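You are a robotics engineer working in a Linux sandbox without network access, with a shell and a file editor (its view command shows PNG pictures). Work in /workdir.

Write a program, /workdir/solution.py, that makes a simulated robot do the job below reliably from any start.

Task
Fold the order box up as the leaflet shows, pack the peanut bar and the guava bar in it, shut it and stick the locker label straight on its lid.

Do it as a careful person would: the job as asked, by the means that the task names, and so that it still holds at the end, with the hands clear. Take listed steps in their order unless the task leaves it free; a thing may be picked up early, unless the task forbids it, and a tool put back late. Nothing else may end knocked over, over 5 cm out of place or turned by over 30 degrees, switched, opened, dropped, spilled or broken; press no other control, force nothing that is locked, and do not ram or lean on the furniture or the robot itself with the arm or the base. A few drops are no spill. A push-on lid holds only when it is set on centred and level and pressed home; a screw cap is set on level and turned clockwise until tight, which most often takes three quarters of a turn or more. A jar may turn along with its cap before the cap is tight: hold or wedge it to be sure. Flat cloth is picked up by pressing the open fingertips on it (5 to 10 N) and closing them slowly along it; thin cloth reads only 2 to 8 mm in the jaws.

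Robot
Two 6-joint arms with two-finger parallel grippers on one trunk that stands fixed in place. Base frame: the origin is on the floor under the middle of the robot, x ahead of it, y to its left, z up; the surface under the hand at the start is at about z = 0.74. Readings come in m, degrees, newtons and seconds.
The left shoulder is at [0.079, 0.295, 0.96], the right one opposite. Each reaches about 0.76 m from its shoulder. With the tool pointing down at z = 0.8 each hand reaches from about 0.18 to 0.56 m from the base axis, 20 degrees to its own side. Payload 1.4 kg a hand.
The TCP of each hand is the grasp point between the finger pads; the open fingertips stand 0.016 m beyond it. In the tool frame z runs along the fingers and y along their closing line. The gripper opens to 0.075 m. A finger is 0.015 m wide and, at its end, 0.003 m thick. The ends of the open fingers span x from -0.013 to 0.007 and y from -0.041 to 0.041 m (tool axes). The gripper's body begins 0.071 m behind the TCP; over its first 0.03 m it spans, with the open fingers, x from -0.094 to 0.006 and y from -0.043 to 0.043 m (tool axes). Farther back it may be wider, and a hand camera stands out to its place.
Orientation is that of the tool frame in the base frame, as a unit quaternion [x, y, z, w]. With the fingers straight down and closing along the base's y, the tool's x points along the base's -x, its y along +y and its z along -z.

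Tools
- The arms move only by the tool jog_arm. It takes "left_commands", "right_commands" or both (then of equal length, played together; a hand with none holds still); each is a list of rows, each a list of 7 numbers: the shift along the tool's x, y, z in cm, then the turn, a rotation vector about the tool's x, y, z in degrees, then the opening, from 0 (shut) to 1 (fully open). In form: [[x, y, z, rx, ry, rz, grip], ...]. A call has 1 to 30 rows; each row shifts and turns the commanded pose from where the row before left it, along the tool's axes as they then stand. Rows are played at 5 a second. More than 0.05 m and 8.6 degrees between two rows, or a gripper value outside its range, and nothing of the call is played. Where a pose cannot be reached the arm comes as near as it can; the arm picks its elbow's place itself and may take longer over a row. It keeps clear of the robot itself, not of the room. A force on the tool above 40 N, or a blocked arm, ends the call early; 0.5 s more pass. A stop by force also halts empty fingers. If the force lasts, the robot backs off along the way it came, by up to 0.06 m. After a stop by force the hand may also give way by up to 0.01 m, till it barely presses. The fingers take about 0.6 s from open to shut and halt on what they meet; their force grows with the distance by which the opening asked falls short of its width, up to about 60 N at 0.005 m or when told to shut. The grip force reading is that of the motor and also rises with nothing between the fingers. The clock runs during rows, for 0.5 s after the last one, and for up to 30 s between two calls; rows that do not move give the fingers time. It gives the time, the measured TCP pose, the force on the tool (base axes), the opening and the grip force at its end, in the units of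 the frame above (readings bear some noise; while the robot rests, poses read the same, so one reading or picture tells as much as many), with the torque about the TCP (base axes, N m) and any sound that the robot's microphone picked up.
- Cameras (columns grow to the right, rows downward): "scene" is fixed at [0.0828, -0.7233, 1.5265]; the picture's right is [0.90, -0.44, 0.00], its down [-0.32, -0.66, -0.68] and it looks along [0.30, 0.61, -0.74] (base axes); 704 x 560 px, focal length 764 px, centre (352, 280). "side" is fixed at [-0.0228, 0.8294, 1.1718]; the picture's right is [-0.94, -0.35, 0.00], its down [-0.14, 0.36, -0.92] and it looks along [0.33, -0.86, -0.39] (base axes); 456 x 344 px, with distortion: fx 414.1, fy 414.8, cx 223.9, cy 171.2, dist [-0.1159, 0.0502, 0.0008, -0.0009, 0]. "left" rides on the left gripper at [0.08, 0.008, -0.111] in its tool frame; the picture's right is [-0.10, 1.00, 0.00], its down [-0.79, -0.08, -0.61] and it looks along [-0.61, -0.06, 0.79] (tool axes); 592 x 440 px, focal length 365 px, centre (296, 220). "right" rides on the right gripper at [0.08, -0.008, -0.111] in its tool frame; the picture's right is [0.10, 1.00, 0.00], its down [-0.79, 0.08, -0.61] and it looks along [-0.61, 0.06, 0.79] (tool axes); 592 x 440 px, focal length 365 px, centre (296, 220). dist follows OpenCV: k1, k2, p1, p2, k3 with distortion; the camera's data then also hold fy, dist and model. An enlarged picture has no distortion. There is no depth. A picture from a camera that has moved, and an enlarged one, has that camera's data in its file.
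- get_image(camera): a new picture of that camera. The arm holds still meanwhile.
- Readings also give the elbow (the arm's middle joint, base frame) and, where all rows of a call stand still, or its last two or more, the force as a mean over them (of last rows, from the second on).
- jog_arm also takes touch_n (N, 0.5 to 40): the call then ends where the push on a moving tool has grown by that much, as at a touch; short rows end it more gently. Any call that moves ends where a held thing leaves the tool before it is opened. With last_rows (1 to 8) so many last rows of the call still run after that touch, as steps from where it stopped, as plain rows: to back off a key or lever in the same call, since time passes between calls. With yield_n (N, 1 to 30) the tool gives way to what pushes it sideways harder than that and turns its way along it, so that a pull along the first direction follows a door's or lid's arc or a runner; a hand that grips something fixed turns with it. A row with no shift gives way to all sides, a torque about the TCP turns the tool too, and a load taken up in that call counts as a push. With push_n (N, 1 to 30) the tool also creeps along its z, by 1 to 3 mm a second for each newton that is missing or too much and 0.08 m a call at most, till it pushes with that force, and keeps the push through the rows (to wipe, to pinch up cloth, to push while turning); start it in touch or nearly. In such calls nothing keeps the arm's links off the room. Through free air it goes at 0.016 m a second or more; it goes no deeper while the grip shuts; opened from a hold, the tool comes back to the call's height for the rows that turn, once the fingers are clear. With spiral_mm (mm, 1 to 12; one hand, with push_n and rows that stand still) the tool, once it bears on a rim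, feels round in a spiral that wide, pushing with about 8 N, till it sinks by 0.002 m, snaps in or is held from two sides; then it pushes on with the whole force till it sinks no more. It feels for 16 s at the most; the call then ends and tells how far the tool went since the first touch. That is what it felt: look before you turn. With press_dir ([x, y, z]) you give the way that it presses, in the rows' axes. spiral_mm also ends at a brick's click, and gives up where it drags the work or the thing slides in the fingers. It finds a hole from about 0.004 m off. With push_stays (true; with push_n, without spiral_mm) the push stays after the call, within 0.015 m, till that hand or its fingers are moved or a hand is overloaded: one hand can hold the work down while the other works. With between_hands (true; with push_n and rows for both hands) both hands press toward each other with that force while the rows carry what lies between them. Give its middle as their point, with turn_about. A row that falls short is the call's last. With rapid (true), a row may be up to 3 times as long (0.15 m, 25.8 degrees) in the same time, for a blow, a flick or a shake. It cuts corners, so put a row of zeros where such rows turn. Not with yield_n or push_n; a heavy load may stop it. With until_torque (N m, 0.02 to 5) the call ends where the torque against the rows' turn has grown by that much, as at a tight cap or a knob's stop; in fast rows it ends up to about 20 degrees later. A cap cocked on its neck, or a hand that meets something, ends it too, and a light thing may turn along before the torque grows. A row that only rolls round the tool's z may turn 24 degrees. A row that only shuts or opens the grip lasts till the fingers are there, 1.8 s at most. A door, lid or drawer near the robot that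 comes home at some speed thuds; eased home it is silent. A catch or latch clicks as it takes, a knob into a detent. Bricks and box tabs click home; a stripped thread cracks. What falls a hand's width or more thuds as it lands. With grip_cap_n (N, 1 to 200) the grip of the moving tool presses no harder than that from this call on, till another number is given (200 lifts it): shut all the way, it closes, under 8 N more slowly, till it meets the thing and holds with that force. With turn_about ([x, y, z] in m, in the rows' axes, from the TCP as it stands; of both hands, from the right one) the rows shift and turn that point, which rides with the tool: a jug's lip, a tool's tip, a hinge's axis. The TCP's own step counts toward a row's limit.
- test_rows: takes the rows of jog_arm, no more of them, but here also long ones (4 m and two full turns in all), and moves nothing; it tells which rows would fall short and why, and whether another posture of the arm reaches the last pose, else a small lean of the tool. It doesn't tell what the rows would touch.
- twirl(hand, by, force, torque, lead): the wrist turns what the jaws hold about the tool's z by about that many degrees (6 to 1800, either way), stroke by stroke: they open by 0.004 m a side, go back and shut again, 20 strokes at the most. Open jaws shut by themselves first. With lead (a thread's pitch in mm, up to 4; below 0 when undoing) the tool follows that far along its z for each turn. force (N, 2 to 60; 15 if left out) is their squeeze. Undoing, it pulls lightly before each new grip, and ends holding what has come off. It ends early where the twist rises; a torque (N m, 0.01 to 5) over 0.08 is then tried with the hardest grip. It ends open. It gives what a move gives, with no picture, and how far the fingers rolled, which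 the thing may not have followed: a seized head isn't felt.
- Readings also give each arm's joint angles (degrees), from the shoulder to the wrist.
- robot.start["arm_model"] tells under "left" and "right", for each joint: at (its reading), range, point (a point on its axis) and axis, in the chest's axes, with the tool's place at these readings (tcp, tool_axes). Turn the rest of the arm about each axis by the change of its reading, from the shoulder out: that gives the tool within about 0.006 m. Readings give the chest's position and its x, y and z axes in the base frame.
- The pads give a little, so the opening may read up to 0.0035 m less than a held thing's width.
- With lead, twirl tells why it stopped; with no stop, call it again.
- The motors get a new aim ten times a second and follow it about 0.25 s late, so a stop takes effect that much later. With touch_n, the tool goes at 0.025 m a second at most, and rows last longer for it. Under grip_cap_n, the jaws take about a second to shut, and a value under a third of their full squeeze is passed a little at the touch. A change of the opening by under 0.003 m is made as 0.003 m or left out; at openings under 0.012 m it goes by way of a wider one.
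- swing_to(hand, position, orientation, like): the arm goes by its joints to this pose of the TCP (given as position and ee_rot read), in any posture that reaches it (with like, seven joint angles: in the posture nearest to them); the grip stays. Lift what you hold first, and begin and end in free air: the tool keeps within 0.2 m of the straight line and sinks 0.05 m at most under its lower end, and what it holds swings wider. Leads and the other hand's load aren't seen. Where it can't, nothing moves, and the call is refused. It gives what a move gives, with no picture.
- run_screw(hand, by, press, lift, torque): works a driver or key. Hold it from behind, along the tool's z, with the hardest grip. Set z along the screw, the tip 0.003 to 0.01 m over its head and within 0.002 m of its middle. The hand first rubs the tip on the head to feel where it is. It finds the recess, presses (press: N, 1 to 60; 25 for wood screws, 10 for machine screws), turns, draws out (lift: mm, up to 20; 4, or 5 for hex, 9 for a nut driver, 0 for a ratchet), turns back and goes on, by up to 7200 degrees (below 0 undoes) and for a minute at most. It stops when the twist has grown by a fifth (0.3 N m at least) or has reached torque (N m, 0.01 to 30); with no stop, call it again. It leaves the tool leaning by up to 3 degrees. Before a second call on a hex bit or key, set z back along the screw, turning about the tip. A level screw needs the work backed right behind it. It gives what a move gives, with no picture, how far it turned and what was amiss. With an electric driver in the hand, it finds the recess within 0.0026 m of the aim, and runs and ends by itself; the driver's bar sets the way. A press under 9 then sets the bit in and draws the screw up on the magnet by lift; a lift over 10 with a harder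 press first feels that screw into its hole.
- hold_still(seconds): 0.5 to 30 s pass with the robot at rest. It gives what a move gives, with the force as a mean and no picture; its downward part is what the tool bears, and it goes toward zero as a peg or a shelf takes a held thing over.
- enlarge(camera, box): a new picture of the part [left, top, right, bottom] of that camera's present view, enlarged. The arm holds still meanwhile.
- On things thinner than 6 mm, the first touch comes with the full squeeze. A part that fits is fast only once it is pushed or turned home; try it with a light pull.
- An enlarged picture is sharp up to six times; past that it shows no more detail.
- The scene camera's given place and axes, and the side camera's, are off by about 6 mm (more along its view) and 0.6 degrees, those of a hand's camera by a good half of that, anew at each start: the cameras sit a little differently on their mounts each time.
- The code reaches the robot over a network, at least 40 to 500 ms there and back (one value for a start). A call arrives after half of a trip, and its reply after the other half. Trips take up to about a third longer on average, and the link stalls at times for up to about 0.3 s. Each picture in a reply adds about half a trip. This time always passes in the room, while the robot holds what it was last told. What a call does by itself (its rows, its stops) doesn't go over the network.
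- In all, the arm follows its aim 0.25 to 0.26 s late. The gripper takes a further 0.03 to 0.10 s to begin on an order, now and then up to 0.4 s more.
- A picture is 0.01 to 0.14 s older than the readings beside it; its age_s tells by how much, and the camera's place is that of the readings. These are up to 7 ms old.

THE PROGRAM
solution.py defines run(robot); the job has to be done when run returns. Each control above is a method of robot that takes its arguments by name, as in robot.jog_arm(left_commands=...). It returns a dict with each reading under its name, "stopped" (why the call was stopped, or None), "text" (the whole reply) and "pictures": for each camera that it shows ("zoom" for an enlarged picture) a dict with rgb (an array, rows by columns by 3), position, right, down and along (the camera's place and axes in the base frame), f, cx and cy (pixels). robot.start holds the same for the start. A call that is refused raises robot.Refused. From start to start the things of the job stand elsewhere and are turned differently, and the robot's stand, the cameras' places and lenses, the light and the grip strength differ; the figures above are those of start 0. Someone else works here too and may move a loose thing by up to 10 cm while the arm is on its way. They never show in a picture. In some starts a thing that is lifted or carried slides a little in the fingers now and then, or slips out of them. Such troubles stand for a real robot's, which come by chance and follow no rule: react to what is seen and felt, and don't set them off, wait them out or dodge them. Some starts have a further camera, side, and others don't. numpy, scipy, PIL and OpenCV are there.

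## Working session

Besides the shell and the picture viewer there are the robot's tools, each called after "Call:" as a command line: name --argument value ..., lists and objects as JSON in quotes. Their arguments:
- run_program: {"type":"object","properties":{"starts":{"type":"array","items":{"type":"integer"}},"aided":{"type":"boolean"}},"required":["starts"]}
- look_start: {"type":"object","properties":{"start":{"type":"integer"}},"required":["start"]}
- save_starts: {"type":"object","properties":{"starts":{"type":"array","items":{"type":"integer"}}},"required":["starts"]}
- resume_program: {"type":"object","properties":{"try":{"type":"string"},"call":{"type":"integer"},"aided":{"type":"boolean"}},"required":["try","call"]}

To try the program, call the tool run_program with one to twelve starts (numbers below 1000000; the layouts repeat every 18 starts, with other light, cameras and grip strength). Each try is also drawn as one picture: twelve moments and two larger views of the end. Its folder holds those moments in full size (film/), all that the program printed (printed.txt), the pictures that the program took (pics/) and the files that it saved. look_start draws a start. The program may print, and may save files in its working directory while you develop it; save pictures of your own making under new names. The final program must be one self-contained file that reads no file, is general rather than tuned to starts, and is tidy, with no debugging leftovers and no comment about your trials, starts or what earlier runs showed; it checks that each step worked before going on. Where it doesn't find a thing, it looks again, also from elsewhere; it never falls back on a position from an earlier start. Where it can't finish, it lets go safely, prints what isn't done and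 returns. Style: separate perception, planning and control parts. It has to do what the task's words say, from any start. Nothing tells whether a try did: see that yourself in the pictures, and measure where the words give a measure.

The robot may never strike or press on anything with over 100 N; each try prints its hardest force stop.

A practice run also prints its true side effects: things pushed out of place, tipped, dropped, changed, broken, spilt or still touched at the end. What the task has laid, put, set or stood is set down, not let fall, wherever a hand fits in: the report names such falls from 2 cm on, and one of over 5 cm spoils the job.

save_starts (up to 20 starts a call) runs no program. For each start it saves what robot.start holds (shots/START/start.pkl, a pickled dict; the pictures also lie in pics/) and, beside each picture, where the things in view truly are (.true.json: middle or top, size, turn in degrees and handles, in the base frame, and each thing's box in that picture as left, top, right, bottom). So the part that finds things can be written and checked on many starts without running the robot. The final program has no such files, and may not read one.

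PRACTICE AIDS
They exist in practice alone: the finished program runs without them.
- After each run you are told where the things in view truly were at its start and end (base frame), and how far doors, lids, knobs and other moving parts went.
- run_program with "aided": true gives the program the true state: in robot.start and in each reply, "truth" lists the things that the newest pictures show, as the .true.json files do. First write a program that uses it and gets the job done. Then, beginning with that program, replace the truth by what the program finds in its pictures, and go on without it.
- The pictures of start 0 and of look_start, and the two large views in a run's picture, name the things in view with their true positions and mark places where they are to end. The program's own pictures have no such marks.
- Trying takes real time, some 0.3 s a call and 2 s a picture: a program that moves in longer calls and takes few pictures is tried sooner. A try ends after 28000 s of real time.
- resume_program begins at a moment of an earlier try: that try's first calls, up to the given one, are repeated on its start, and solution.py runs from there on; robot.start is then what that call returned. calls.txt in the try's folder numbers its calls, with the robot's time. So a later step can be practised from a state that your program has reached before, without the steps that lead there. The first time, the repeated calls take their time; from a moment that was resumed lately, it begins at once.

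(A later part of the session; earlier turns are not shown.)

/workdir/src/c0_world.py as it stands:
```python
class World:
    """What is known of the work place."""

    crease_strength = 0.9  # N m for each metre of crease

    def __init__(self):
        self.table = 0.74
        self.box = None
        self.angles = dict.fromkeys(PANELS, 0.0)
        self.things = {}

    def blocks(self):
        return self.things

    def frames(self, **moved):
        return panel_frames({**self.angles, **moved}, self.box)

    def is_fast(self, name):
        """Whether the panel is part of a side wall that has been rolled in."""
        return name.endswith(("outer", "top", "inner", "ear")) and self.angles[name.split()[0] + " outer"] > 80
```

```bash
cd /workdir && ls && wc -l src/*.py exp/*.py && cat bx.sh out.sh dry.py v.py
```

```text
__pycache__
build.sh
bx.sh
dry.py
exp
lib.py
mont.py
out.sh
pics
plot.py
runs
shots
solution.py
src
src_old1
start0
tmp
v.py
   183 src/a_geom.py
    82 src/b_model.py
    20 src/c0_world.py
    25 src/c1_armmodel.py
   257 src/d_plan.py
   161 src/e_ctl.py
   119 src/f0_hands.py
   303 src/f1_moves.py
   194 exp/ctl0.py
    57 exp/dev0.py
   172 exp/dev1.py
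    24 exp/e1.py
    15 exp/e10.py
    18 exp/e11.py
     5 exp/e12.py
    26 exp/e13.py
     7 exp/e14.py
    17 exp/e15.py
    16 exp/e16.py
    10 exp/e17.py
     9 exp/e18.py
     6 exp/e19.py
    17 exp/e2.py
    15 exp/e20.py
    20 exp/e21.py
     7 exp/e22.py
    10 exp/e23.py
    11 exp/e24.py
    13 exp/e25.py
    11 exp/e26.py
    12 exp/e27.py
    13 exp/e28.py
    15 exp/e29.py
    13 exp/e3.py
    15 exp/e4.py
    25 exp/e5.py
    19 exp/e6.py
    18 exp/e7.py
    15 exp/e8.py
    18 exp/e9.py
    54 exp/flatfit.py
  2047 total
#!/bin/bash
/workdir/build.sh src/a_geom.py src/b_model.py src/c0_world.py src/c1_armmodel.py src/d_plan.py src/e_ctl.py src/f0_hands.py src/f1_moves.py exp/flatfit.py exp/dev1.py "$@"
#!/bin/bash
d=${1:-$(ls -d /workdir/runs/* | tail -1)}; date +%T; echo $d; grep . $d/printed.txt | cut -c1-260
import sys,os,types; os.chdir('/workdir/tmp')
m=types.ModuleType('sol'); sys.modules['sol']=m; G=m.__dict__; exec(compile(open('/workdir/solution.py').read(),'solution.py','exec'),G)
G['DRY']=True; G['run'](object())
# montage of the tagged pictures of the last run (or given dir); optional tag filter
import sys,glob,pickle; sys.path.insert(0,'/workdir')
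import cv2,numpy as np
d=sorted(glob.glob('/workdir/runs/*'))[-1]; a=sys.argv[1:]
if a and a[0][0].isdigit(): d=glob.glob('/workdir/runs/'+a.pop(0)+'*')[0]
L=[p for p in pickle.load(open(d+'/log.pkl','rb'))['log'] if p['tag'] and (not a or any(x in p['tag'] for x in a))]
n=min(3,len(L)) if len(L)!=4 else 2; W=min(700,1400//n); H=W*3//4; o=np.zeros((H*-(-len(L)//n),W*n,3),np.uint8)
for i,p in enumerate(L):
    im=p['rgb'][...,::-1]; f=min(W/im.shape[1],H/im.shape[0]); im=cv2.resize(im,None,fx=f,fy=f,interpolation=cv2.INTER_AREA)[:H,:W].copy(); cv2.putText(im,p['tag'],(4,16),0,.5,(0,255,255),1)
    o[i//n*H:i//n*H+im.shape[0],i%n*W:i%n*W+im.shape[1]]=im
cv2.imwrite('/workdir/tmp/m.png',o)
```

```bash
cd /workdir && cat src/a_geom.py src/b_model.py src/c0_world.py src/c1_armmodel.py
```

```text
import re
from dataclasses import dataclass, field, replace
from itertools import product

import cv2
import numpy as np
from scipy.spatial.transform import Rotation

# ----------------------------------------------------------------------------------------------
# Geometry: poses are 4 x 4 matrices, lengths in m, angles in degrees
# ----------------------------------------------------------------------------------------------

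X, Y, Z = np.eye(3)
MM = 0.001
SIDES = ("left", "right")
SIGN = {"left": 1.0, "right": -1.0}
OTHER = {"left": "right", "right": "left"}


def unit(v):
    v = np.asarray(v, float)
    return v / np.maximum(np.linalg.norm(v, axis=-1, keepdims=True), 1e-12)


def sin(degrees):
    return np.sin(np.radians(degrees))


def cos(degrees):
    return np.cos(np.radians(degrees))


def rotvec(v):
    """The rotation matrix of a rotation vector in radians."""
    return cv2.Rodrigues(np.asarray(v, float))[0]


def rot(axis, degrees):
    K = np.array([[0, -axis[2], axis[1]], [axis[2], 0, -axis[0]], [-axis[1], axis[0], 0]])
    angle = np.asarray(degrees, float)[..., None, None]
    return np.eye(3) + sin(angle) * K + (1 - cos(angle)) * (K @ K)


def log_rot(R):
    return Rotation.from_matrix(R).as_rotvec()


def pose(R=np.eye(3), p=(0.0, 0.0, 0.0)):
    T = np.zeros(np.broadcast_shapes(np.shape(R)[:-2], np.shape(p)[:-1]) + (4, 4))
    T[..., :3, :3], T[..., :3, 3], T[..., 3, 3] = R, p, 1.0
    return T


def inv(T):
    return pose(T[:3, :3].T, -T[:3, :3].T @ T[:3, 3])


def apply(T, points):
    points = np.asarray(points, float)
    if T.ndim == 2 or points.ndim == 1:
        return points @ np.swapaxes(T[..., :3, :3], -1, -2) + T[..., :3, 3]
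    return points @ np.swapaxes(T[..., :3, :3], -1, -2) + T[..., None, :3, 3]


def shifted(T, by):
    return pose(T[..., :3, :3], T[..., :3, 3] + by)


def turn_about(point, axis, degrees):
    R = rot(axis, degrees)
    return pose(R, point - R @ np.asarray(point, float))


def gap(A, B):
    """Distance and angle between two poses."""
    cosine = (np.trace(A[:3, :3].T @ B[:3, :3]) - 1) / 2
    return np.linalg.norm(A[:3, 3] - B[:3, 3]), np.degrees(np.arccos(np.clip(cosine, -1, 1)))


def blend(A, B, s):
    R = A[:3, :3] @ rotvec(s * log_rot(A[:3, :3].T @ B[:3, :3]))
    return pose(R, (1 - s) * A[:3, 3] + s * B[:3, 3])


def nudge(values):
    """The pose of a small shift in mm and a turn in degrees."""
    return pose(rotvec(np.radians(values[3:])), values[:3] * MM)


def wrap(degrees, period=360.0):
    return (degrees + period / 2) % period - period / 2


# ----------------------------------------------------------------------------------------------
# Arm kinematics
# ----------------------------------------------------------------------------------------------

ARM_BASE = {"left": np.array([0.06, 0.3, 0.96]), "right": np.array([0.06, -0.3, 0.96])}
LINKS = np.array([[0, 0, 0], [0.02, 0, 0], [0, 0, 0.264], [0.245, 0, 0.06], [0.074, 0, 0], [0, 0, 0]], float)
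JOINT_AXES = np.array([Z, Y, Y, Y, Z, X])
FLANGE_TO_TIP = pose(np.array([-Z, Y, X]).T, (0.1823, 0.0, -0.044))
TCP_TO_TIP = pose(p=(0.0, 0.0, 0.016))
TIP_TO_TCP = inv(TCP_TO_TIP)
WIDEST = 0.075
LINK_MASSES = [(1, 1.47, (0, 0, 0.13)), (2, 0.98, (0.12, 0, 0.054)), (3, 0.47, (0.054, 0, 0.04)),
               (4, 0.4, (0, 0, 0)), (5, 0.7, (0.075, 0, 0))]
JOINT_STIFFNESS = np.array([80.0, 80.0, 80.0, 10.0, 10.0, 10.0])  # N m a radian
JOINT_LOW = np.array([-140.0, -84.0, -84.0, -84.0, -84.0, -114.0])
JOINT_HIGH = np.array([140.0, 114.0, 81.0, 84.0, 84.0, 114.0])


def joints_from_reading(side, reading):
    s = SIGN[side]
    a = reading
    return np.array([-s * a[0], a[1], a[3] - 90, a[4], s * (a[5] - 90), -s * a[6]])


def joints_to_reading(side, q):
    s = SIGN[side]
    return [float(a) for a in (-s * q[0], q[1], 0, q[2] + 90, q[3], 90 + s * q[4], -s * q[5])]


def joint_margin(q):
    """Degrees left to the nearest joint's end; negative where the joints can't be set so."""
    return np.nan_to_num(np.minimum(q - JOINT_LOW, JOINT_HIGH - q).min(axis=-1), nan=-90.0)


class Chain:
    """An arm's links, from its base to the point between its fingertips."""

    def __init__(self, side, misplacement=np.eye(4)):
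        self.side, self.base = side, pose(p=ARM_BASE[side]) @ misplacement

    def frames(self, q):
        """The frames after each of the six joints, and that of the tips."""
        T, frames = self.base, []
        for i, (link, axis) in enumerate(zip(LINKS, JOINT_AXES)):
            T = T @ pose(rot(axis, q[..., i]), link)
            frames.append(T)
        return frames + [T @ FLANGE_TO_TIP]

    def forward(self, q):
        return self.frames(q)[-1]

    def inverse(self, tip):
        """The elbow-up joint angles for tip poses; NaN where they are out of reach."""
        F = inv(self.base) @ tip @ inv(FLANGE_TO_TIP)
        w = F[..., :3, 3]
        yaw = np.arctan2(w[..., 1], w[..., 0])
        M = rot(Z, -np.degrees(yaw)) @ F[..., :3, :3]
        pitch = np.arctan2(-M[..., 2, 0], M[..., 0, 0])
        swing = np.arcsin(np.clip(M[..., 1, 0], -1, 1))
        roll = np.arctan2(-M[..., 1, 2], M[..., 1, 1])
        r = np.hypot(w[..., 0], w[..., 1]) - LINKS[1, 0] - LINKS[4, 0] * np.cos(pitch)
        h = w[..., 2] + LINKS[4, 0] * np.sin(pitch)
        upper, fore = LINKS[2, 2], np.linalg.norm(LINKS[3])
        cosine = (r * r + h * h - upper ** 2 - fore ** 2) / (2 * upper * fore)
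        bend = np.arccos(np.where(np.abs(cosine) > 1, np.nan, cosine))
        shoulder = np.arctan2(r, h) - np.arctan2(fore * np.sin(bend), upper + fore * np.cos(bend))
        elbow = bend - np.arctan2(LINKS[3, 0], LINKS[3, 2])
        return np.degrees(np.stack([yaw, shoulder, elbow, pitch - shoulder - elbow, swing, roll], axis=-1))

    def jacobian(self, q, short=0.0):
        """How a point this far short of the tips moves with each joint's radian."""
        frames = self.frames(q)
        point = apply(frames[-1], -short * Z)
        return np.stack([np.cross(F[..., :3, :3] @ a, point - F[..., :3, 3]) for F, a in zip(frames, JOINT_AXES)], -1)

    def give(self, q):
        """The degrees by which each joint gives for a newton at the fingertips."""
        return np.degrees(self.jacobian(q) / JOINT_STIFFNESS)

    def gravity_torque(self, q):
        frames, torque = self.frames(q), np.zeros(q.shape)
        for link, mass, centre in LINK_MASSES:
            place = apply(frames[link], centre)
            for i in range(link + 1):
                lever, axis = place - frames[i][..., :3, 3], frames[i][..., :3, :3] @ JOINT_AXES[i]
                torque[..., i] += 9.81 * mass * (lever[..., 0] * axis[..., 1] - lever[..., 1] * axis[..., 0])
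        return torque


AS_BUILT = {side: Chain(side) for side in SIDES}  # the arms as the robot itself reckons them
# ----------------------------------------------------------------------------------------------
# The order box: rigid panels on creases. Its frame lies in the middle of the bottom panel,
# with x toward the lid, y to the left and z up.
# ----------------------------------------------------------------------------------------------

CARD = 0.003  # thickness of the board


class Panel:
    """A panel as it lies in the flat blank. Corners are in mm; a third entry marks that the
    edge from that corner on is a crease and not a cut."""

    def __init__(self, parent, pivot, axis, corners, holes=()):
        self.parent = parent
        self.pivot = np.array([pivot[0], pivot[1], 0.0]) / 1000
        self.axis = np.asarray(axis, float)
        self.outline = np.array([[c[0], c[1], 0.0] for c in corners]) / 1000
        self.holes = [np.array([[c[0], c[1], 0.0] for c in hole]) / 1000 for hole in holes]
        samples = [self._sample(self.outline, [len(c) == 2 for c in corners], 1.0)]
        samples += [self._sample(hole, [True] * len(hole), -1.0) for hole in self.holes]
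        self.edge_points = np.vstack([s[0] for s in samples])
        self.edge_normals = np.vstack([s[1] for s in samples])
        self.outward = np.cross(Z, self.axis)

    @staticmethod
    def _sample(loop, is_cut, outward, spacing=0.004):
        following = np.roll(loop, -1, axis=0)
        outward *= np.sign(np.cross(loop, following)[:, 2].sum())
        points, normals = [np.zeros((0, 3))], [np.zeros((0, 3))]
        for a, b, cut in zip(loop, following, is_cut):
            n = int(np.linalg.norm(b - a) / spacing + 0.1)
            if cut and n:
                points.append(a + np.outer((np.arange(n) + 0.5) / n, b - a))
                normals.append(np.tile(outward * np.cross(unit(b - a), Z), (n, 1)))
        return np.vstack(points), np.vstack(normals)


def make_panels():
    c = "crease"
    notch = [(-115.3 + 10.5 * np.sin(a), 10.5 * np.cos(a)) for a in np.linspace(0, np.pi, 7)]
    corner = [(255 + 22 * np.sin(a), 55.7 + 22 * np.cos(a)) for a in np.linspace(0, np.pi / 2, 6)]
    slots = [[(a * 18, b * 84.6), (a * 42, b * 84.6), (a * 42, b * 89), (a * 18, b * 89)]
             for a in (1, -1) for b in (1, -1)]
    panels = {
        "bottom": Panel("table", (56.5, 0), Y,
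                        [(56.5, 93.2, c), (-56.5, 93.2, c), (-56.5, -93.2, c), (56.5, -93.2, c)], slots),
        "front": Panel("bottom", (-56.5, 0), Y,
                       [(-56.5, 90, c), (-115.3, 90)] + notch + [(-115.3, -90, c), (-56.5, -90, c)]),
        "back": Panel("bottom", (56.5, 0), -Y, [(56.5, 90, c), (114.2, 90, c), (114.2, -90, c), (56.5, -90, c)]),
        "lid": Panel("back", (114.2, 0), -Y, [(114.2, 82, c), (223.6, 82, c), (223.6, -82, c), (114.2, -82, c)]),
        "tuck": Panel("lid", (223.6, 0), -Y,
                      [(223.6, 77.7)] + corner + [(u, -v) for u, v in corner[::-1]] + [(223.6, -77.7, c)]),
    }
    ear = [(113, 90), (111.1, 118.2), (96.9, 143), (64, 143), (59.5, 138.4), (59.5, 90, c)]
    wing = [(218.8, 82), (201.5, 131.5), (164, 131.5), (149, 122.8), (137, 113.8), (126.2, 103), (120, 92.4),
            (118, 82, c)]
    inner = [(54.3, 158.1), (51, 215), (41, 215), (39, 218.3), (21, 218.3), (19, 215)]
    inner += [(-u, v) for u, v in inner[:0:-1]] + [(-54.3, 158.1, c)]
    outer = [(58.3, 93.2), (58.3, 151.3, c), (-58.3, 151.3), (-58.3, 93.2, c)]
    top = [(54.5, 151.3), (54.5, 158.1, c), (-54.5, 158.1), (-54.5, 151.3, c)]
    for side, s in SIGN.items():
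        def mirrored(corners, along=1.0):
            return [(along * p[0], s * p[1]) + tuple(p[2:]) for p in corners]
        panels[side + " front ear"] = Panel("front", (0, s * 90), s * X, mirrored(ear, -1.0))
        panels[side + " back ear"] = Panel("back", (0, s * 90), s * X, mirrored(ear))
        panels[side + " wing"] = Panel("lid", (0, s * 82), s * X, mirrored(wing))
        panels[side + " outer"] = Panel("bottom", (0, s * 93.2), s * X, mirrored(outer))
        panels[side + " top"] = Panel(side + " outer", (0, s * 151.3), s * X, mirrored(top))
        panels[side + " inner"] = Panel(side + " top", (0, s * 158.1), s * X, mirrored(inner))
    return panels


PANELS = make_panels()


def panel_frames(angles, box=np.eye(4)):
    """For each panel, the pose that carries its points in the flat blank to where they are.
    The bottom's angle is that by which it is tipped up about its rear edge."""
    frames = {}
    for name, panel in PANELS.items():
        frames[name] = frames.get(panel.parent, box) @ turn_about(panel.pivot, panel.axis, angles.get(name, 0.0))
    return frames
class World:
    """What is known of the work place."""

    crease_strength = 0.9  # N m for each metre of crease

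    def __init__(self):
        self.table = 0.74
        self.box = None
        self.angles = dict.fromkeys(PANELS, 0.0)
        self.things = {}

    def blocks(self):
        return self.things

    def frames(self, **moved):
        return panel_frames({**self.angles, **moved}, self.box)

    def is_fast(self, name):
        """Whether the panel is part of a side wall that has been rolled in."""
        return name.endswith(("outer", "top", "inner", "ear")) and self.angles[name.split()[0] + " outer"] > 80
class ArmModel:
    """How an arm and its camera differ from what the motors tell. The rows of its values are the
    joints' offsets, their sag under gravity, their play, and how base and camera are misplaced."""

    USUAL = np.array([[0] * 6, [0, 0.05, 0.16, 0.36, 0.05, 0], [-0.21, -0.07, -0.05, 0.13, 0.11, 0.16],
                      [0, 0, 1, 0, -0.7, 0], [0] * 6], float)
    SPREAD = np.array([[0.5, 0.7, 0.8, 3, 3, 3], [0.01, 0.02, 0.06, 0.1, 0.2, 0.01], [0.04] * 6,
                       [12, 8, 3, 0.4, 0.5, 0.1], [3.5, 3.5, 5, 0.35, 0.35, 0.35]])

    def __init__(self, side, mount):
        self.side, self.given_mount = side, mount
        self.adopt(self.USUAL)

    def adopt(self, values):
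        self.values = values.reshape(5, 6)
        self.offsets, self.sag, self.play, base, camera = self.values
        self.chain, self.mount = Chain(self.side, nudge(base)), self.given_mount @ nudge(camera)

    def error(self, q, slip):
        return self.offsets + self.sag * self.chain.gravity_torque(q) + self.play * slip


def camera_pose(picture):
    U, _, V = np.linalg.svd(np.array([picture["right"], picture["down"], picture["along"]]).T)
    return pose(U @ V, picture["position"])
```

```bash
cd /workdir && cat src/d_plan.py src/e_ctl.py
```

```text
# ==============================================================================================
# PLANNING: the room that arms and things take up, and the choice among ways to make a move
# ==============================================================================================

class Failure(Exception):
    """A step that didn't work or can't be made."""


def chain_of_balls(a, b, count):
    return np.linspace(a, b, count) / 1000


FINGER_BALLS = np.vstack([chain_of_balls((3, 1.5, 12, 3), (0, 3, -10, 6), 3),
                          chain_of_balls((-3, 1.5, 12, 3), (-17, 3, -11, 6), 3),
                          chain_of_balls((-2, 5, -22, 8), (-7, 12, -52, 13), 3),
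                          chain_of_balls((-22, 5, -23, 8), (-42, 10, -52, 13), 3),
                          chain_of_balls((-25, 12, -54, 13), (-80, 8, -62, 12), 3)])
HAND_BALLS = np.vstack([chain_of_balls((x, -30, -77, 17), (x, 30, -77, 17), 3) for x in (-80, -44, -9)]
                       + [chain_of_balls((-44, 0, -105, 32), (-44, 0, -180, 32), 4),
                          chain_of_balls((-80, 0, -100, 15), (-80, 0, -100, 15), 1),
                          chain_of_balls((0, 0, -122, 9), (65, 0, -122, 9), 5)])
CAMERA_BALL = np.array([0.088, 0.009, -0.122, 0.019])
LINK_BALLS = {3: np.vstack([chain_of_balls((74, 0, 58, 34), (74, 0, 76, 34), 2),
                            chain_of_balls((7, 0, 0, 50), (52, 0, 70, 32), 3)]),
              2: chain_of_balls((58, 0, 59, 36), (247, 0, 64, 46), 6),
              1: chain_of_balls((0, 0, 140, 45), (-10, 0, 305, 80), 4)}
FINGERS = 2 * len(FINGER_BALLS)  # the first balls of an arm cover its fingers,
FINGER_ENDS = 12  # and the first of those the fingers' ends
HAND = FINGERS + len(HAND_BALLS) + 1


def arm_balls(chain, q, opening):
    """The middles and radii of balls that cover an arm, for any number of postures."""
    frames = chain.frames(q)
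    mirror = np.tile([[1, 1, 1, 1], [1, -1, 1, 1]], (len(FINGER_BALLS), 1))
    hand = np.vstack([np.repeat(FINGER_BALLS, 2, axis=0) * mirror, HAND_BALLS, CAMERA_BALL * [1, SIGN[chain.side], 1, 1]])
    spread = np.zeros((HAND, 3))
    spread[:FINGERS, 1] = mirror[:, 1] / 2
    middles = [apply(frames[-1] @ TIP_TO_TCP, hand[:, :3] + np.asarray(opening)[..., None, None] * spread)]
    middles += [apply(frames[link], balls[:, :3]) for link, balls in LINK_BALLS.items()]
    radii = np.concatenate([hand[:, 3]] + [balls[:, 3] for balls in LINK_BALLS.values()])
    return np.concatenate(middles, axis=-2).astype(np.float32), radii.astype(np.float32)


def ball_gaps(a, b):
    """For each posture in a, the least room between its balls and any of those in b."""
    here, there = a[0].reshape(-1, 3), b[0].reshape(-1, 3)
    squares = (here ** 2).sum(1)[:, None] + (there ** 2).sum(1) - 2 * here @ there.T
    room = (np.sqrt(np.abs(squares)) - np.resize(b[1], len(there))).min(axis=1)
    return (room.reshape(a[0].shape[:-1]) - a[1]).min(axis=-1)


@dataclass
class Block:
    frame: np.ndarray
    half: np.ndarray
    berth: float = 0.025  # the room that an arm should leave to it
    weight: float = 4.0

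    def gaps(self, balls):
        local = np.abs(apply(inv(self.frame).astype(np.float32), balls[0])) - np.float32(self.half)
        x, y, z = np.moveaxis(local, -1, 0)
        outside = np.sqrt(np.maximum(x, 0) ** 2 + np.maximum(y, 0) ** 2 + np.maximum(z, 0) ** 2)
        return outside + np.minimum(np.maximum(np.maximum(x, y), z), 0) - balls[1]


SHELF = Block(pose(p=(0.03, 0.0, 0.794)), np.array([0.12, 0.49, 0.1]), 0.03, 6.0)  # both arms stand on it
SHOULDERS = {side: Block(pose(p=ARM_BASE[side] + [0.01, 0, -0.01]), np.array([0.05, 0.05, 0.06]), 0.03, 6.0)
             for side in SIDES}
ARM_BERTH = 0.035
LEAST_ROOM = 0.008  # nearer to itself than this, the robot cuts a move short


def panel_block(name, frame):
    outline = PANELS[name].outline
    low, high = outline.min(axis=0), outline.max(axis=0)
    if name.endswith("wing"):
        low = low + [0.015, 0, 0]
    weight = {"ear": 0.7, "tuck": 1.0, "wing": 4.0}.get(name.split()[-1], 1.5)
    return Block(frame @ pose(p=(low + high) / 2), (high - low) / 2 + [0, 0, CARD / 2], 0.012, weight)


def crowding(room, berth):
    return np.maximum(0, 1 - room / berth) ** 2


@dataclass
class Step:
    """A waypoint of the fingertips."""
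    tip: np.ndarray
    opening: float = 0.0
    push: np.ndarray = field(default_factory=lambda: np.zeros(3))  # the force that they exert there
    angles: dict = field(default_factory=dict)  # the creases that have moved by then
    pace: float = 0.008  # the way covered in one row
    exact: bool = False  # whether the arm is trimmed onto this step before it goes on
    dwell: float = 0.0  # the seconds for which it then waits, so that a crease sets


@dataclass
class Move:
    side: str
    steps: list
    cost: float = 0.0
    note: object = None


class Planner:
    def __init__(self, world, arms):
        self.world, self.arms = world, arms
        self.random = np.random.default_rng(0)

    def obstacles(self, angles):
        world = self.world
        blocks = dict(world.blocks(), shelf=SHELF)
        if world.box is not None:
            frames = panel_frames({**world.angles, **angles}, world.box)
            blocks.update({name: panel_block(name, frame) for name, frame in frames.items()})
        return blocks

    def gaps(self, balls, angles, touched):
        """The room that each posture leaves to each obstacle. Fingers may meet the touched ones,
        and their ends may come close to whatever lies flat."""
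        gaps = {"table": (balls[0][..., FINGER_ENDS:, 2] - balls[1][FINGER_ENDS:]).min(axis=-1) - self.world.table}
        blocks = {"table": Block(np.eye(4), np.zeros(3), 0.012)}
        for name, block in self.obstacles(angles).items():
            flat = block.frame[2, 3] + np.abs(block.frame[2, :3]) @ block.half < self.world.table + 0.006
            if not flat:
                blocks[name] = block
                gaps[name] = block.gaps(balls)[..., FINGER_ENDS if touched is None else FINGERS * (name in touched):].min(axis=-1)
        return gaps, blocks

    def as_read(self, side, q, pushes=None):
        """The joint angles that the robot reads in true postures, or that it is asked for to push there."""
        lead = 0.0 if pushes is None else np.einsum("...i,...ij", pushes, AS_BUILT[side].give(q))
        return q - self.arms[side].model.offsets + lead

    def own_room(self, side, q, openings, pushes=None):
        """The room between each posture and the robot's stand, as the robot itself reckons it."""
        balls = arm_balls(AS_BUILT[side], self.as_read(side, q, pushes), openings)
        return np.minimum(SHELF.gaps(balls).min(axis=-1), SHOULDERS[side].gaps(balls)[..., :HAND].min(axis=-1))

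    def costs(self, side, tips, openings, pushes, angles, touched):
        """How cramped each row of tip poses is, apart from the other arm; and its joint angles."""
        chain = self.arms[side].chain
        q = chain.inverse(tips)
        margin = np.minimum(joint_margin(self.as_read(side, q)), joint_margin(self.as_read(side, q, pushes)) + 3).min(axis=1)
        steady = np.nan_to_num(np.abs(np.diff(q, axis=1, prepend=q[:, :1]))).max(axis=(1, 2)) < 120
        able = np.flatnonzero((margin > 0) & steady)
        costs = np.full(len(tips), np.inf)
        if len(able):
            openings = np.broadcast_to(openings, q.shape[:2])[able]
            middles, radii = arm_balls(chain, q[able], openings)
            worst = {}
            for i, moved in enumerate(angles):
                gaps, blocks = self.gaps((middles[:, i], radii), moved, touched)
                for name, block in blocks.items():
                    worst[name] = np.maximum(worst.get(name, 0), block.weight * crowding(gaps[name], block.berth))
            own = self.own_room(side, q[able], openings, pushes[able]).min(axis=1)
            total = sum(worst.values()) + 1.5 * crowding(margin[able], 12.0) + 6 * crowding(own, 0.025)
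            costs[able] = np.where(own > LEAST_ROOM, total, np.inf)
        return costs, q

    def ranked(self, moves, touched):
        """The moves that can be made, cheapest first, each with its joint angles."""
        found = []
        for side in SIDES:
            own = [move for move in moves if move.side == side]
            if own:
                tips = np.array([[step.tip for step in move.steps] for move in own])
                openings = np.array([[step.opening for step in move.steps] for move in own])
                pushes = np.array([[step.push for step in move.steps] for move in own])
                costs, q = self.costs(side, tips, openings, pushes, [step.angles for step in own[0].steps], touched)
                found += [(replace(m, cost=m.cost + c), j) for m, c, j in zip(own, costs, q) if np.isfinite(c)]
        if not found:
            raise Failure("no arm reaches there")
        return sorted(found, key=lambda entry: entry[0].cost)

    def between_arms(self, side, q, openings, other_q, other_openings, pushes=None, other_pushes=None):
        """The cost of each posture of one arm beside all the given postures of the other."""
        other = OTHER[side]
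        true = ball_gaps(arm_balls(self.arms[side].chain, q, openings),
                         arm_balls(self.arms[other].chain, other_q, other_openings))
        read = ball_gaps(arm_balls(AS_BUILT[side], self.as_read(side, q), openings),
                         arm_balls(AS_BUILT[other], self.as_read(other, other_q), other_openings))
        if pushes is not None:
            read = np.minimum(read, ball_gaps(arm_balls(AS_BUILT[side], self.as_read(side, q, pushes), openings),
                                              arm_balls(AS_BUILT[other], self.as_read(other, other_q, other_pushes), other_openings)))
        return 6 * crowding(np.minimum(true, read), ARM_BERTH) + 20 * (read < LEAST_ROOM)

    def best(self, moves, touched):
        return self.ranked(moves, touched)[0][0]

    def best_with_hold(self, moves, touched, holds):
        """The best move together with a way for the other hand to hold the box down meanwhile."""
        ranked, best = self.ranked(moves, touched), None
        for side in SIDES:
            own = [entry for entry in ranked if entry[0].side == side][:25]
            options = [hold for hold in holds if hold.side != side]
            if not own or not options or own[0][0].cost > ranked[0][0].cost + 3:
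                continue
            states = [{}] + [step.angles for step in own[0][0].steps if step.angles]
            tips = np.array([hold.steps[-1].tip for hold in options])
            spans = np.array([hold.steps[-1].opening for hold in options])
            pushes = np.array([[hold.steps[-1].push] for hold in options])
            costs, q = self.costs(OTHER[side], np.repeat(tips[:, None], len(states), axis=1), spans[:, None], pushes, states, None)
            costs += [hold.cost for hold in options]
            fair = np.argsort(costs)[:min(150, np.isfinite(costs).sum())]
            for move, joints in own:
                if not len(fair) or (best and move.cost + costs[fair[0]] >= best[0]):
                    break
                twist = np.max([np.abs(np.cross(s.tip[:3, 3] - tips[fair, :3, 3], s.push)[:, 2]) for s in move.steps], 0)
                total = move.cost + costs[fair] + (twist / (0.35 + 3 * spans[fair])) ** 4 + self.between_arms(
                    OTHER[side], q[fair, 0], spans[fair], joints, np.array([step.opening for step in move.steps]),
                    options[0].steps[-1].push, np.array([step.push for step in move.steps]))
                if best is None or total.min() < best[0]:
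                    best = (total.min(), move, options[fair[total.argmin()]])
        if best is None:
            raise Failure("the box can't be held there")
        return replace(best[1], cost=best[0]), best[2]

    def way(self, side, goal, opening, load=None):
        """Tip poses that lead through free air from where the arm is aimed to the goal."""
        arm, other = self.arms[side], self.arms[OTHER[side]]
        ends = arm.chain.inverse(np.array([arm.aim, goal]))
        if np.isnan(ends).any():
            raise Failure("out of the arm's reach")
        s = np.linspace(0, 1, 25)[:, None]
        bends = np.hstack([6.75 * s * (1 - s) ** 2, 6.75 * s ** 2 * (1 - s)])
        straight = arm.chain.forward(ends[0] + s * (ends[1] - ends[0]))
        length = np.linalg.norm(np.diff(straight[:, :3, 3], axis=0), axis=1).sum()
        best, reach = (np.inf, np.zeros((2, 3)), None), min(0.06, 0.01 + length / 3)
        detours = np.array([[Z * a, Z * b] for a, b in ((0, 0), (1, 1), (2, 0.3), (0.3, 2), (2, 2))]) * reach * 0.6
        for _ in range(5):
            q = arm.chain.inverse(shifted(straight, bends @ detours))
            for detour, path in zip(detours, q):
                cost = 4 * np.linalg.norm(detour, axis=1).sum()
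                if cost < best[0] and joint_margin(self.as_read(side, path[2:-2])).min() > -2:
                    cost += self._way_cost(side, path[1:-1], opening, other, load)
                    best = min(best, (cost, detour, path), key=lambda entry: entry[0])
            if best[0] - 4 * np.linalg.norm(best[1], axis=1).sum() < 0.4:
                break
            detours = best[1] + reach * self.random.normal(size=(14, 2, 3)) * 0.7
        if best[2] is None:
            raise Failure("no free way for the arm")
        return best[2], best[0]

    def _way_cost(self, side, path, opening, other, load):
        chain = self.arms[side].chain
        balls = arm_balls(chain, path, opening)
        if load is not None:
            balls = (np.concatenate([balls[0], apply(chain.forward(path), load[:, :3])], axis=1),
                     np.concatenate([balls[1], load[:, 3]]))
        gaps, blocks = self.gaps(balls, {}, ())
        gaps["table"] = balls[0][..., 2].min(axis=-1) - self.world.table - 0.012
        costs = sum(2 * block.weight * crowding(gaps[name], block.berth + 0.006) for name, block in blocks.items())
        costs += 10 * crowding(self.own_room(side, path, opening), 0.03)
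        return (costs + self.between_arms(side, path, opening, other.true_joints, other.opening)).sum() / 2
# ==============================================================================================
# CONTROL: the soft arms, aimed so that the fingertips go where they should
# ==============================================================================================

BREAKAWAY = 0.15  # degrees of travel over which a joint's friction turns round


def trailing(side, q, slip):
    """The degrees by which each joint trails its command when it has last moved that way."""
    load = AS_BUILT[side].gravity_torque(q)
    band = [0.43, 0.27, 0.32, 0.85, 0.82, 0.68] + np.abs(load) * [0, 0.14, 0.14, 0.27, 0.49, 0]
    return band * slip + [-0.09, 0.07, -0.28, 0.22, -0.03, -0.01] + load * [0, -0.03, -0.01, -0.09, -0.34, 0]


def read_pose(reply, side):
    """Where the motors say that the fingertips are."""
    return pose(Rotation.from_quat(reply[side + "_ee_rot"]).as_matrix(), reply[side + "_position"]) @ TCP_TO_TIP


class Arm:
    def __init__(self, side, reply):
        self.side, self.built = side, AS_BUILT[side]
        self.model = ArmModel(side, inv(read_pose(reply, side)) @ camera_pose(reply["pictures"][side]))
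        self.slip = np.zeros(6)  # the way in which each joint has last moved
        self.read(reply)
        self.aimed_opening = min(self.opening, WIDEST)
        self.restart(read_pose(reply, side))

    def read(self, reply):
        q = joints_from_reading(self.side, reply[self.side + "_joint angles"])
        J = self.built.jacobian(q, TCP_TO_TIP[2, 3])
        finer = np.array(reply[self.side + "_position"]) - (self.built.forward(q) @ TIP_TO_TCP)[:3, 3]
        self.q = q + np.degrees(J.T @ np.linalg.solve(J @ J.T + 0.002 * np.eye(3), finer))
        self.opening = reply[self.side + "_opening"]

    def restart(self, command):
        self.command, self.slip, self.trim, self.push = command, np.zeros(6), np.zeros(6), np.zeros(3)
        self.aim, self.aimed_q = self.tip, self.q.copy()

    @property
    def chain(self):
        return self.model.chain

    @property
    def true_joints(self):
        return self.q + self.model.error(self.q, self.slip)

    @property
    def tip(self):
        return self.chain.forward(self.true_joints)

    def command_for(self, tip, push):
        """The pose to ask for so that, past friction and give, the tips get there with that force."""
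        q = self.chain.inverse(tip)
        if np.isnan(q).any():
            raise Failure("out of the arm's reach")
        q = q - self.model.error(q, np.zeros(6))
        self.slip = np.clip(self.slip + (q - self.aimed_q) / BREAKAWAY, -1, 1)
        self.aim, self.aimed_q, self.push = tip, q, push
        lead = trailing(self.side, q, self.slip) - self.model.play * self.slip + self.trim
        return self.built.forward(np.clip(q + lead + push @ self.built.give(q), JOINT_LOW - 3, JOINT_HIGH + 3))

    def exerted(self):
        """The force of the fingertips, judged by how far the joints trail their commands."""
        lag = self.built.inverse(self.command) - self.q - trailing(self.side, self.q, self.slip)
        return np.linalg.lstsq(self.built.give(self.q).T, lag, rcond=None)[0]


class Body:
    """Both arms and the cameras."""

    def __init__(self, robot):
        self.robot = robot
        self.arms = {side: Arm(side, robot.start) for side in SIDES}
        self.heard = ""

    def call(self, name, **arguments):
        reply = getattr(self.robot, name)(**arguments)
        if "left_position" in reply:
            for arm in self.arms.values():
                arm.read(reply)
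            self.heard += reply["text"]
        return reply

    def follow(self, **steps):
        """Leads one hand, or both together, through their steps."""
        now = {side: Step(self.arms[side].aim, self.arms[side].aimed_opening, self.arms[side].push) for side in steps}
        course = []
        for goals in zip(*steps.values()):
            goals = dict(zip(steps, goals))
            count = 1
            for side, goal in goals.items():
                distance, angle = gap(now[side].tip, goal.tip)
                change = np.linalg.norm((goal.push - now[side].push) * [1, 1, 0.25])
                count = max(count, *np.ceil([distance / goal.pace, angle / 7, change / 1.5,
                                             abs(goal.opening - now[side].opening) / 0.025]).astype(int))
            course += [{side: Step(blend(now[side].tip, goal.tip, s), (1 - s) * now[side].opening + s * goal.opening,
                                   (1 - s) * now[side].push + s * goal.push) for side, goal in goals.items()}
                       for s in np.arange(1, count + 1) / count]
            now = goals
        while course:
            course = course[self._play(course):]

    def _rows(self, goals):
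        """The rows that take each hand on to its goal."""
        ends = {side: (self.arms[side].command, self.arms[side].command_for(goal.tip, goal.push))
                for side, goal in goals.items()}
        count = max(int(max(distance / 0.048, angle / 8.3)) + 1 for distance, angle in (gap(*e) for e in ends.values()))
        rows = [{} for _ in range(count)]
        for side, (start, end) in ends.items():
            arm = self.arms[side]
            arm.aimed_opening = float(np.clip(goals[side].opening, 0, WIDEST))
            for i, row in enumerate(rows):
                command = blend(start, end, (i + 1) / count)
                change, arm.command = TCP_TO_TIP @ inv(arm.command) @ command @ TIP_TO_TCP, command
                row[side] = [*(100 * change[:3, 3]).tolist(), *np.degrees(log_rot(change[:3, :3])).tolist(),
                             arm.aimed_opening / WIDEST]
        return rows

    def _play(self, course):
        """Plays as much of the course as one call takes and tells how many of its goals that was."""
        rows, reached = [], []
        while len(rows) < 26 and len(set(reached)) < len(course):
            more = self._rows(course[len(set(reached))])
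            rows, reached = rows + more, reached + [len(set(reached)) + 1] * len(more)
        reply = self.call("jog_arm", **{side + "_commands": [row[side] for row in rows] for side in course[0]})
        if not reply["stopped"] and "out of reach" not in reply["text"]:
            return reached[-1]
        for side in course[0]:
            self._regain(side, reply)
        parted = re.search(r"row (\d+).*left the tool", reply["stopped"] or "")
        if not parted:
            raise Failure("a move ended early: %s" % (reply["stopped"] or "out of reach"))
        return reached[min(int(parted[1]), len(rows)) - 1]

    def _regain(self, side, reply):
        """After a move that was cut short, makes the commanded pose known again."""
        arm, here = self.arms[side], read_pose(reply, side)
        try:
            self.call("swing_to", hand=side, position=(here @ TIP_TO_TCP)[:3, 3].tolist(), like=joints_to_reading(side, arm.q),
                      orientation=Rotation.from_matrix(here[:3, :3]).as_quat().tolist())
        except self.robot.Refused:
            pass
        arm.restart(here)

    def squeeze(self, side, force=200.0, opening=0.0, rows=4):
        """Shuts the fingers to this opening, with no more than this force from now on."""
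        self.arms[side].aimed_opening = opening
        self.call("jog_arm", grip_cap_n=force, **{side + "_commands": [[0.0] * 6 + [opening / WIDEST]] * rows})

    def settle(self, side, tolerance=0.002, tries=2):
        """In free air, trims the command until the tips are at their aim."""
        arm = self.arms[side]
        for _ in range(tries):
            if np.linalg.norm((arm.tip - arm.aim)[:3, 3] * [1, 1, 0.4]) < tolerance:
                break
            miss = 0.6 * (arm.aimed_q - arm.q - arm.model.play * arm.slip)
            slip = np.clip(arm.slip + miss / BREAKAWAY, -1, 1)
            arm.trim, arm.slip = arm.trim + miss - (slip - arm.slip) * BREAKAWAY, slip
            self.follow(**{side: [Step(arm.aim, arm.aimed_opening)] * 2})
        arm.trim = np.zeros(6)
```

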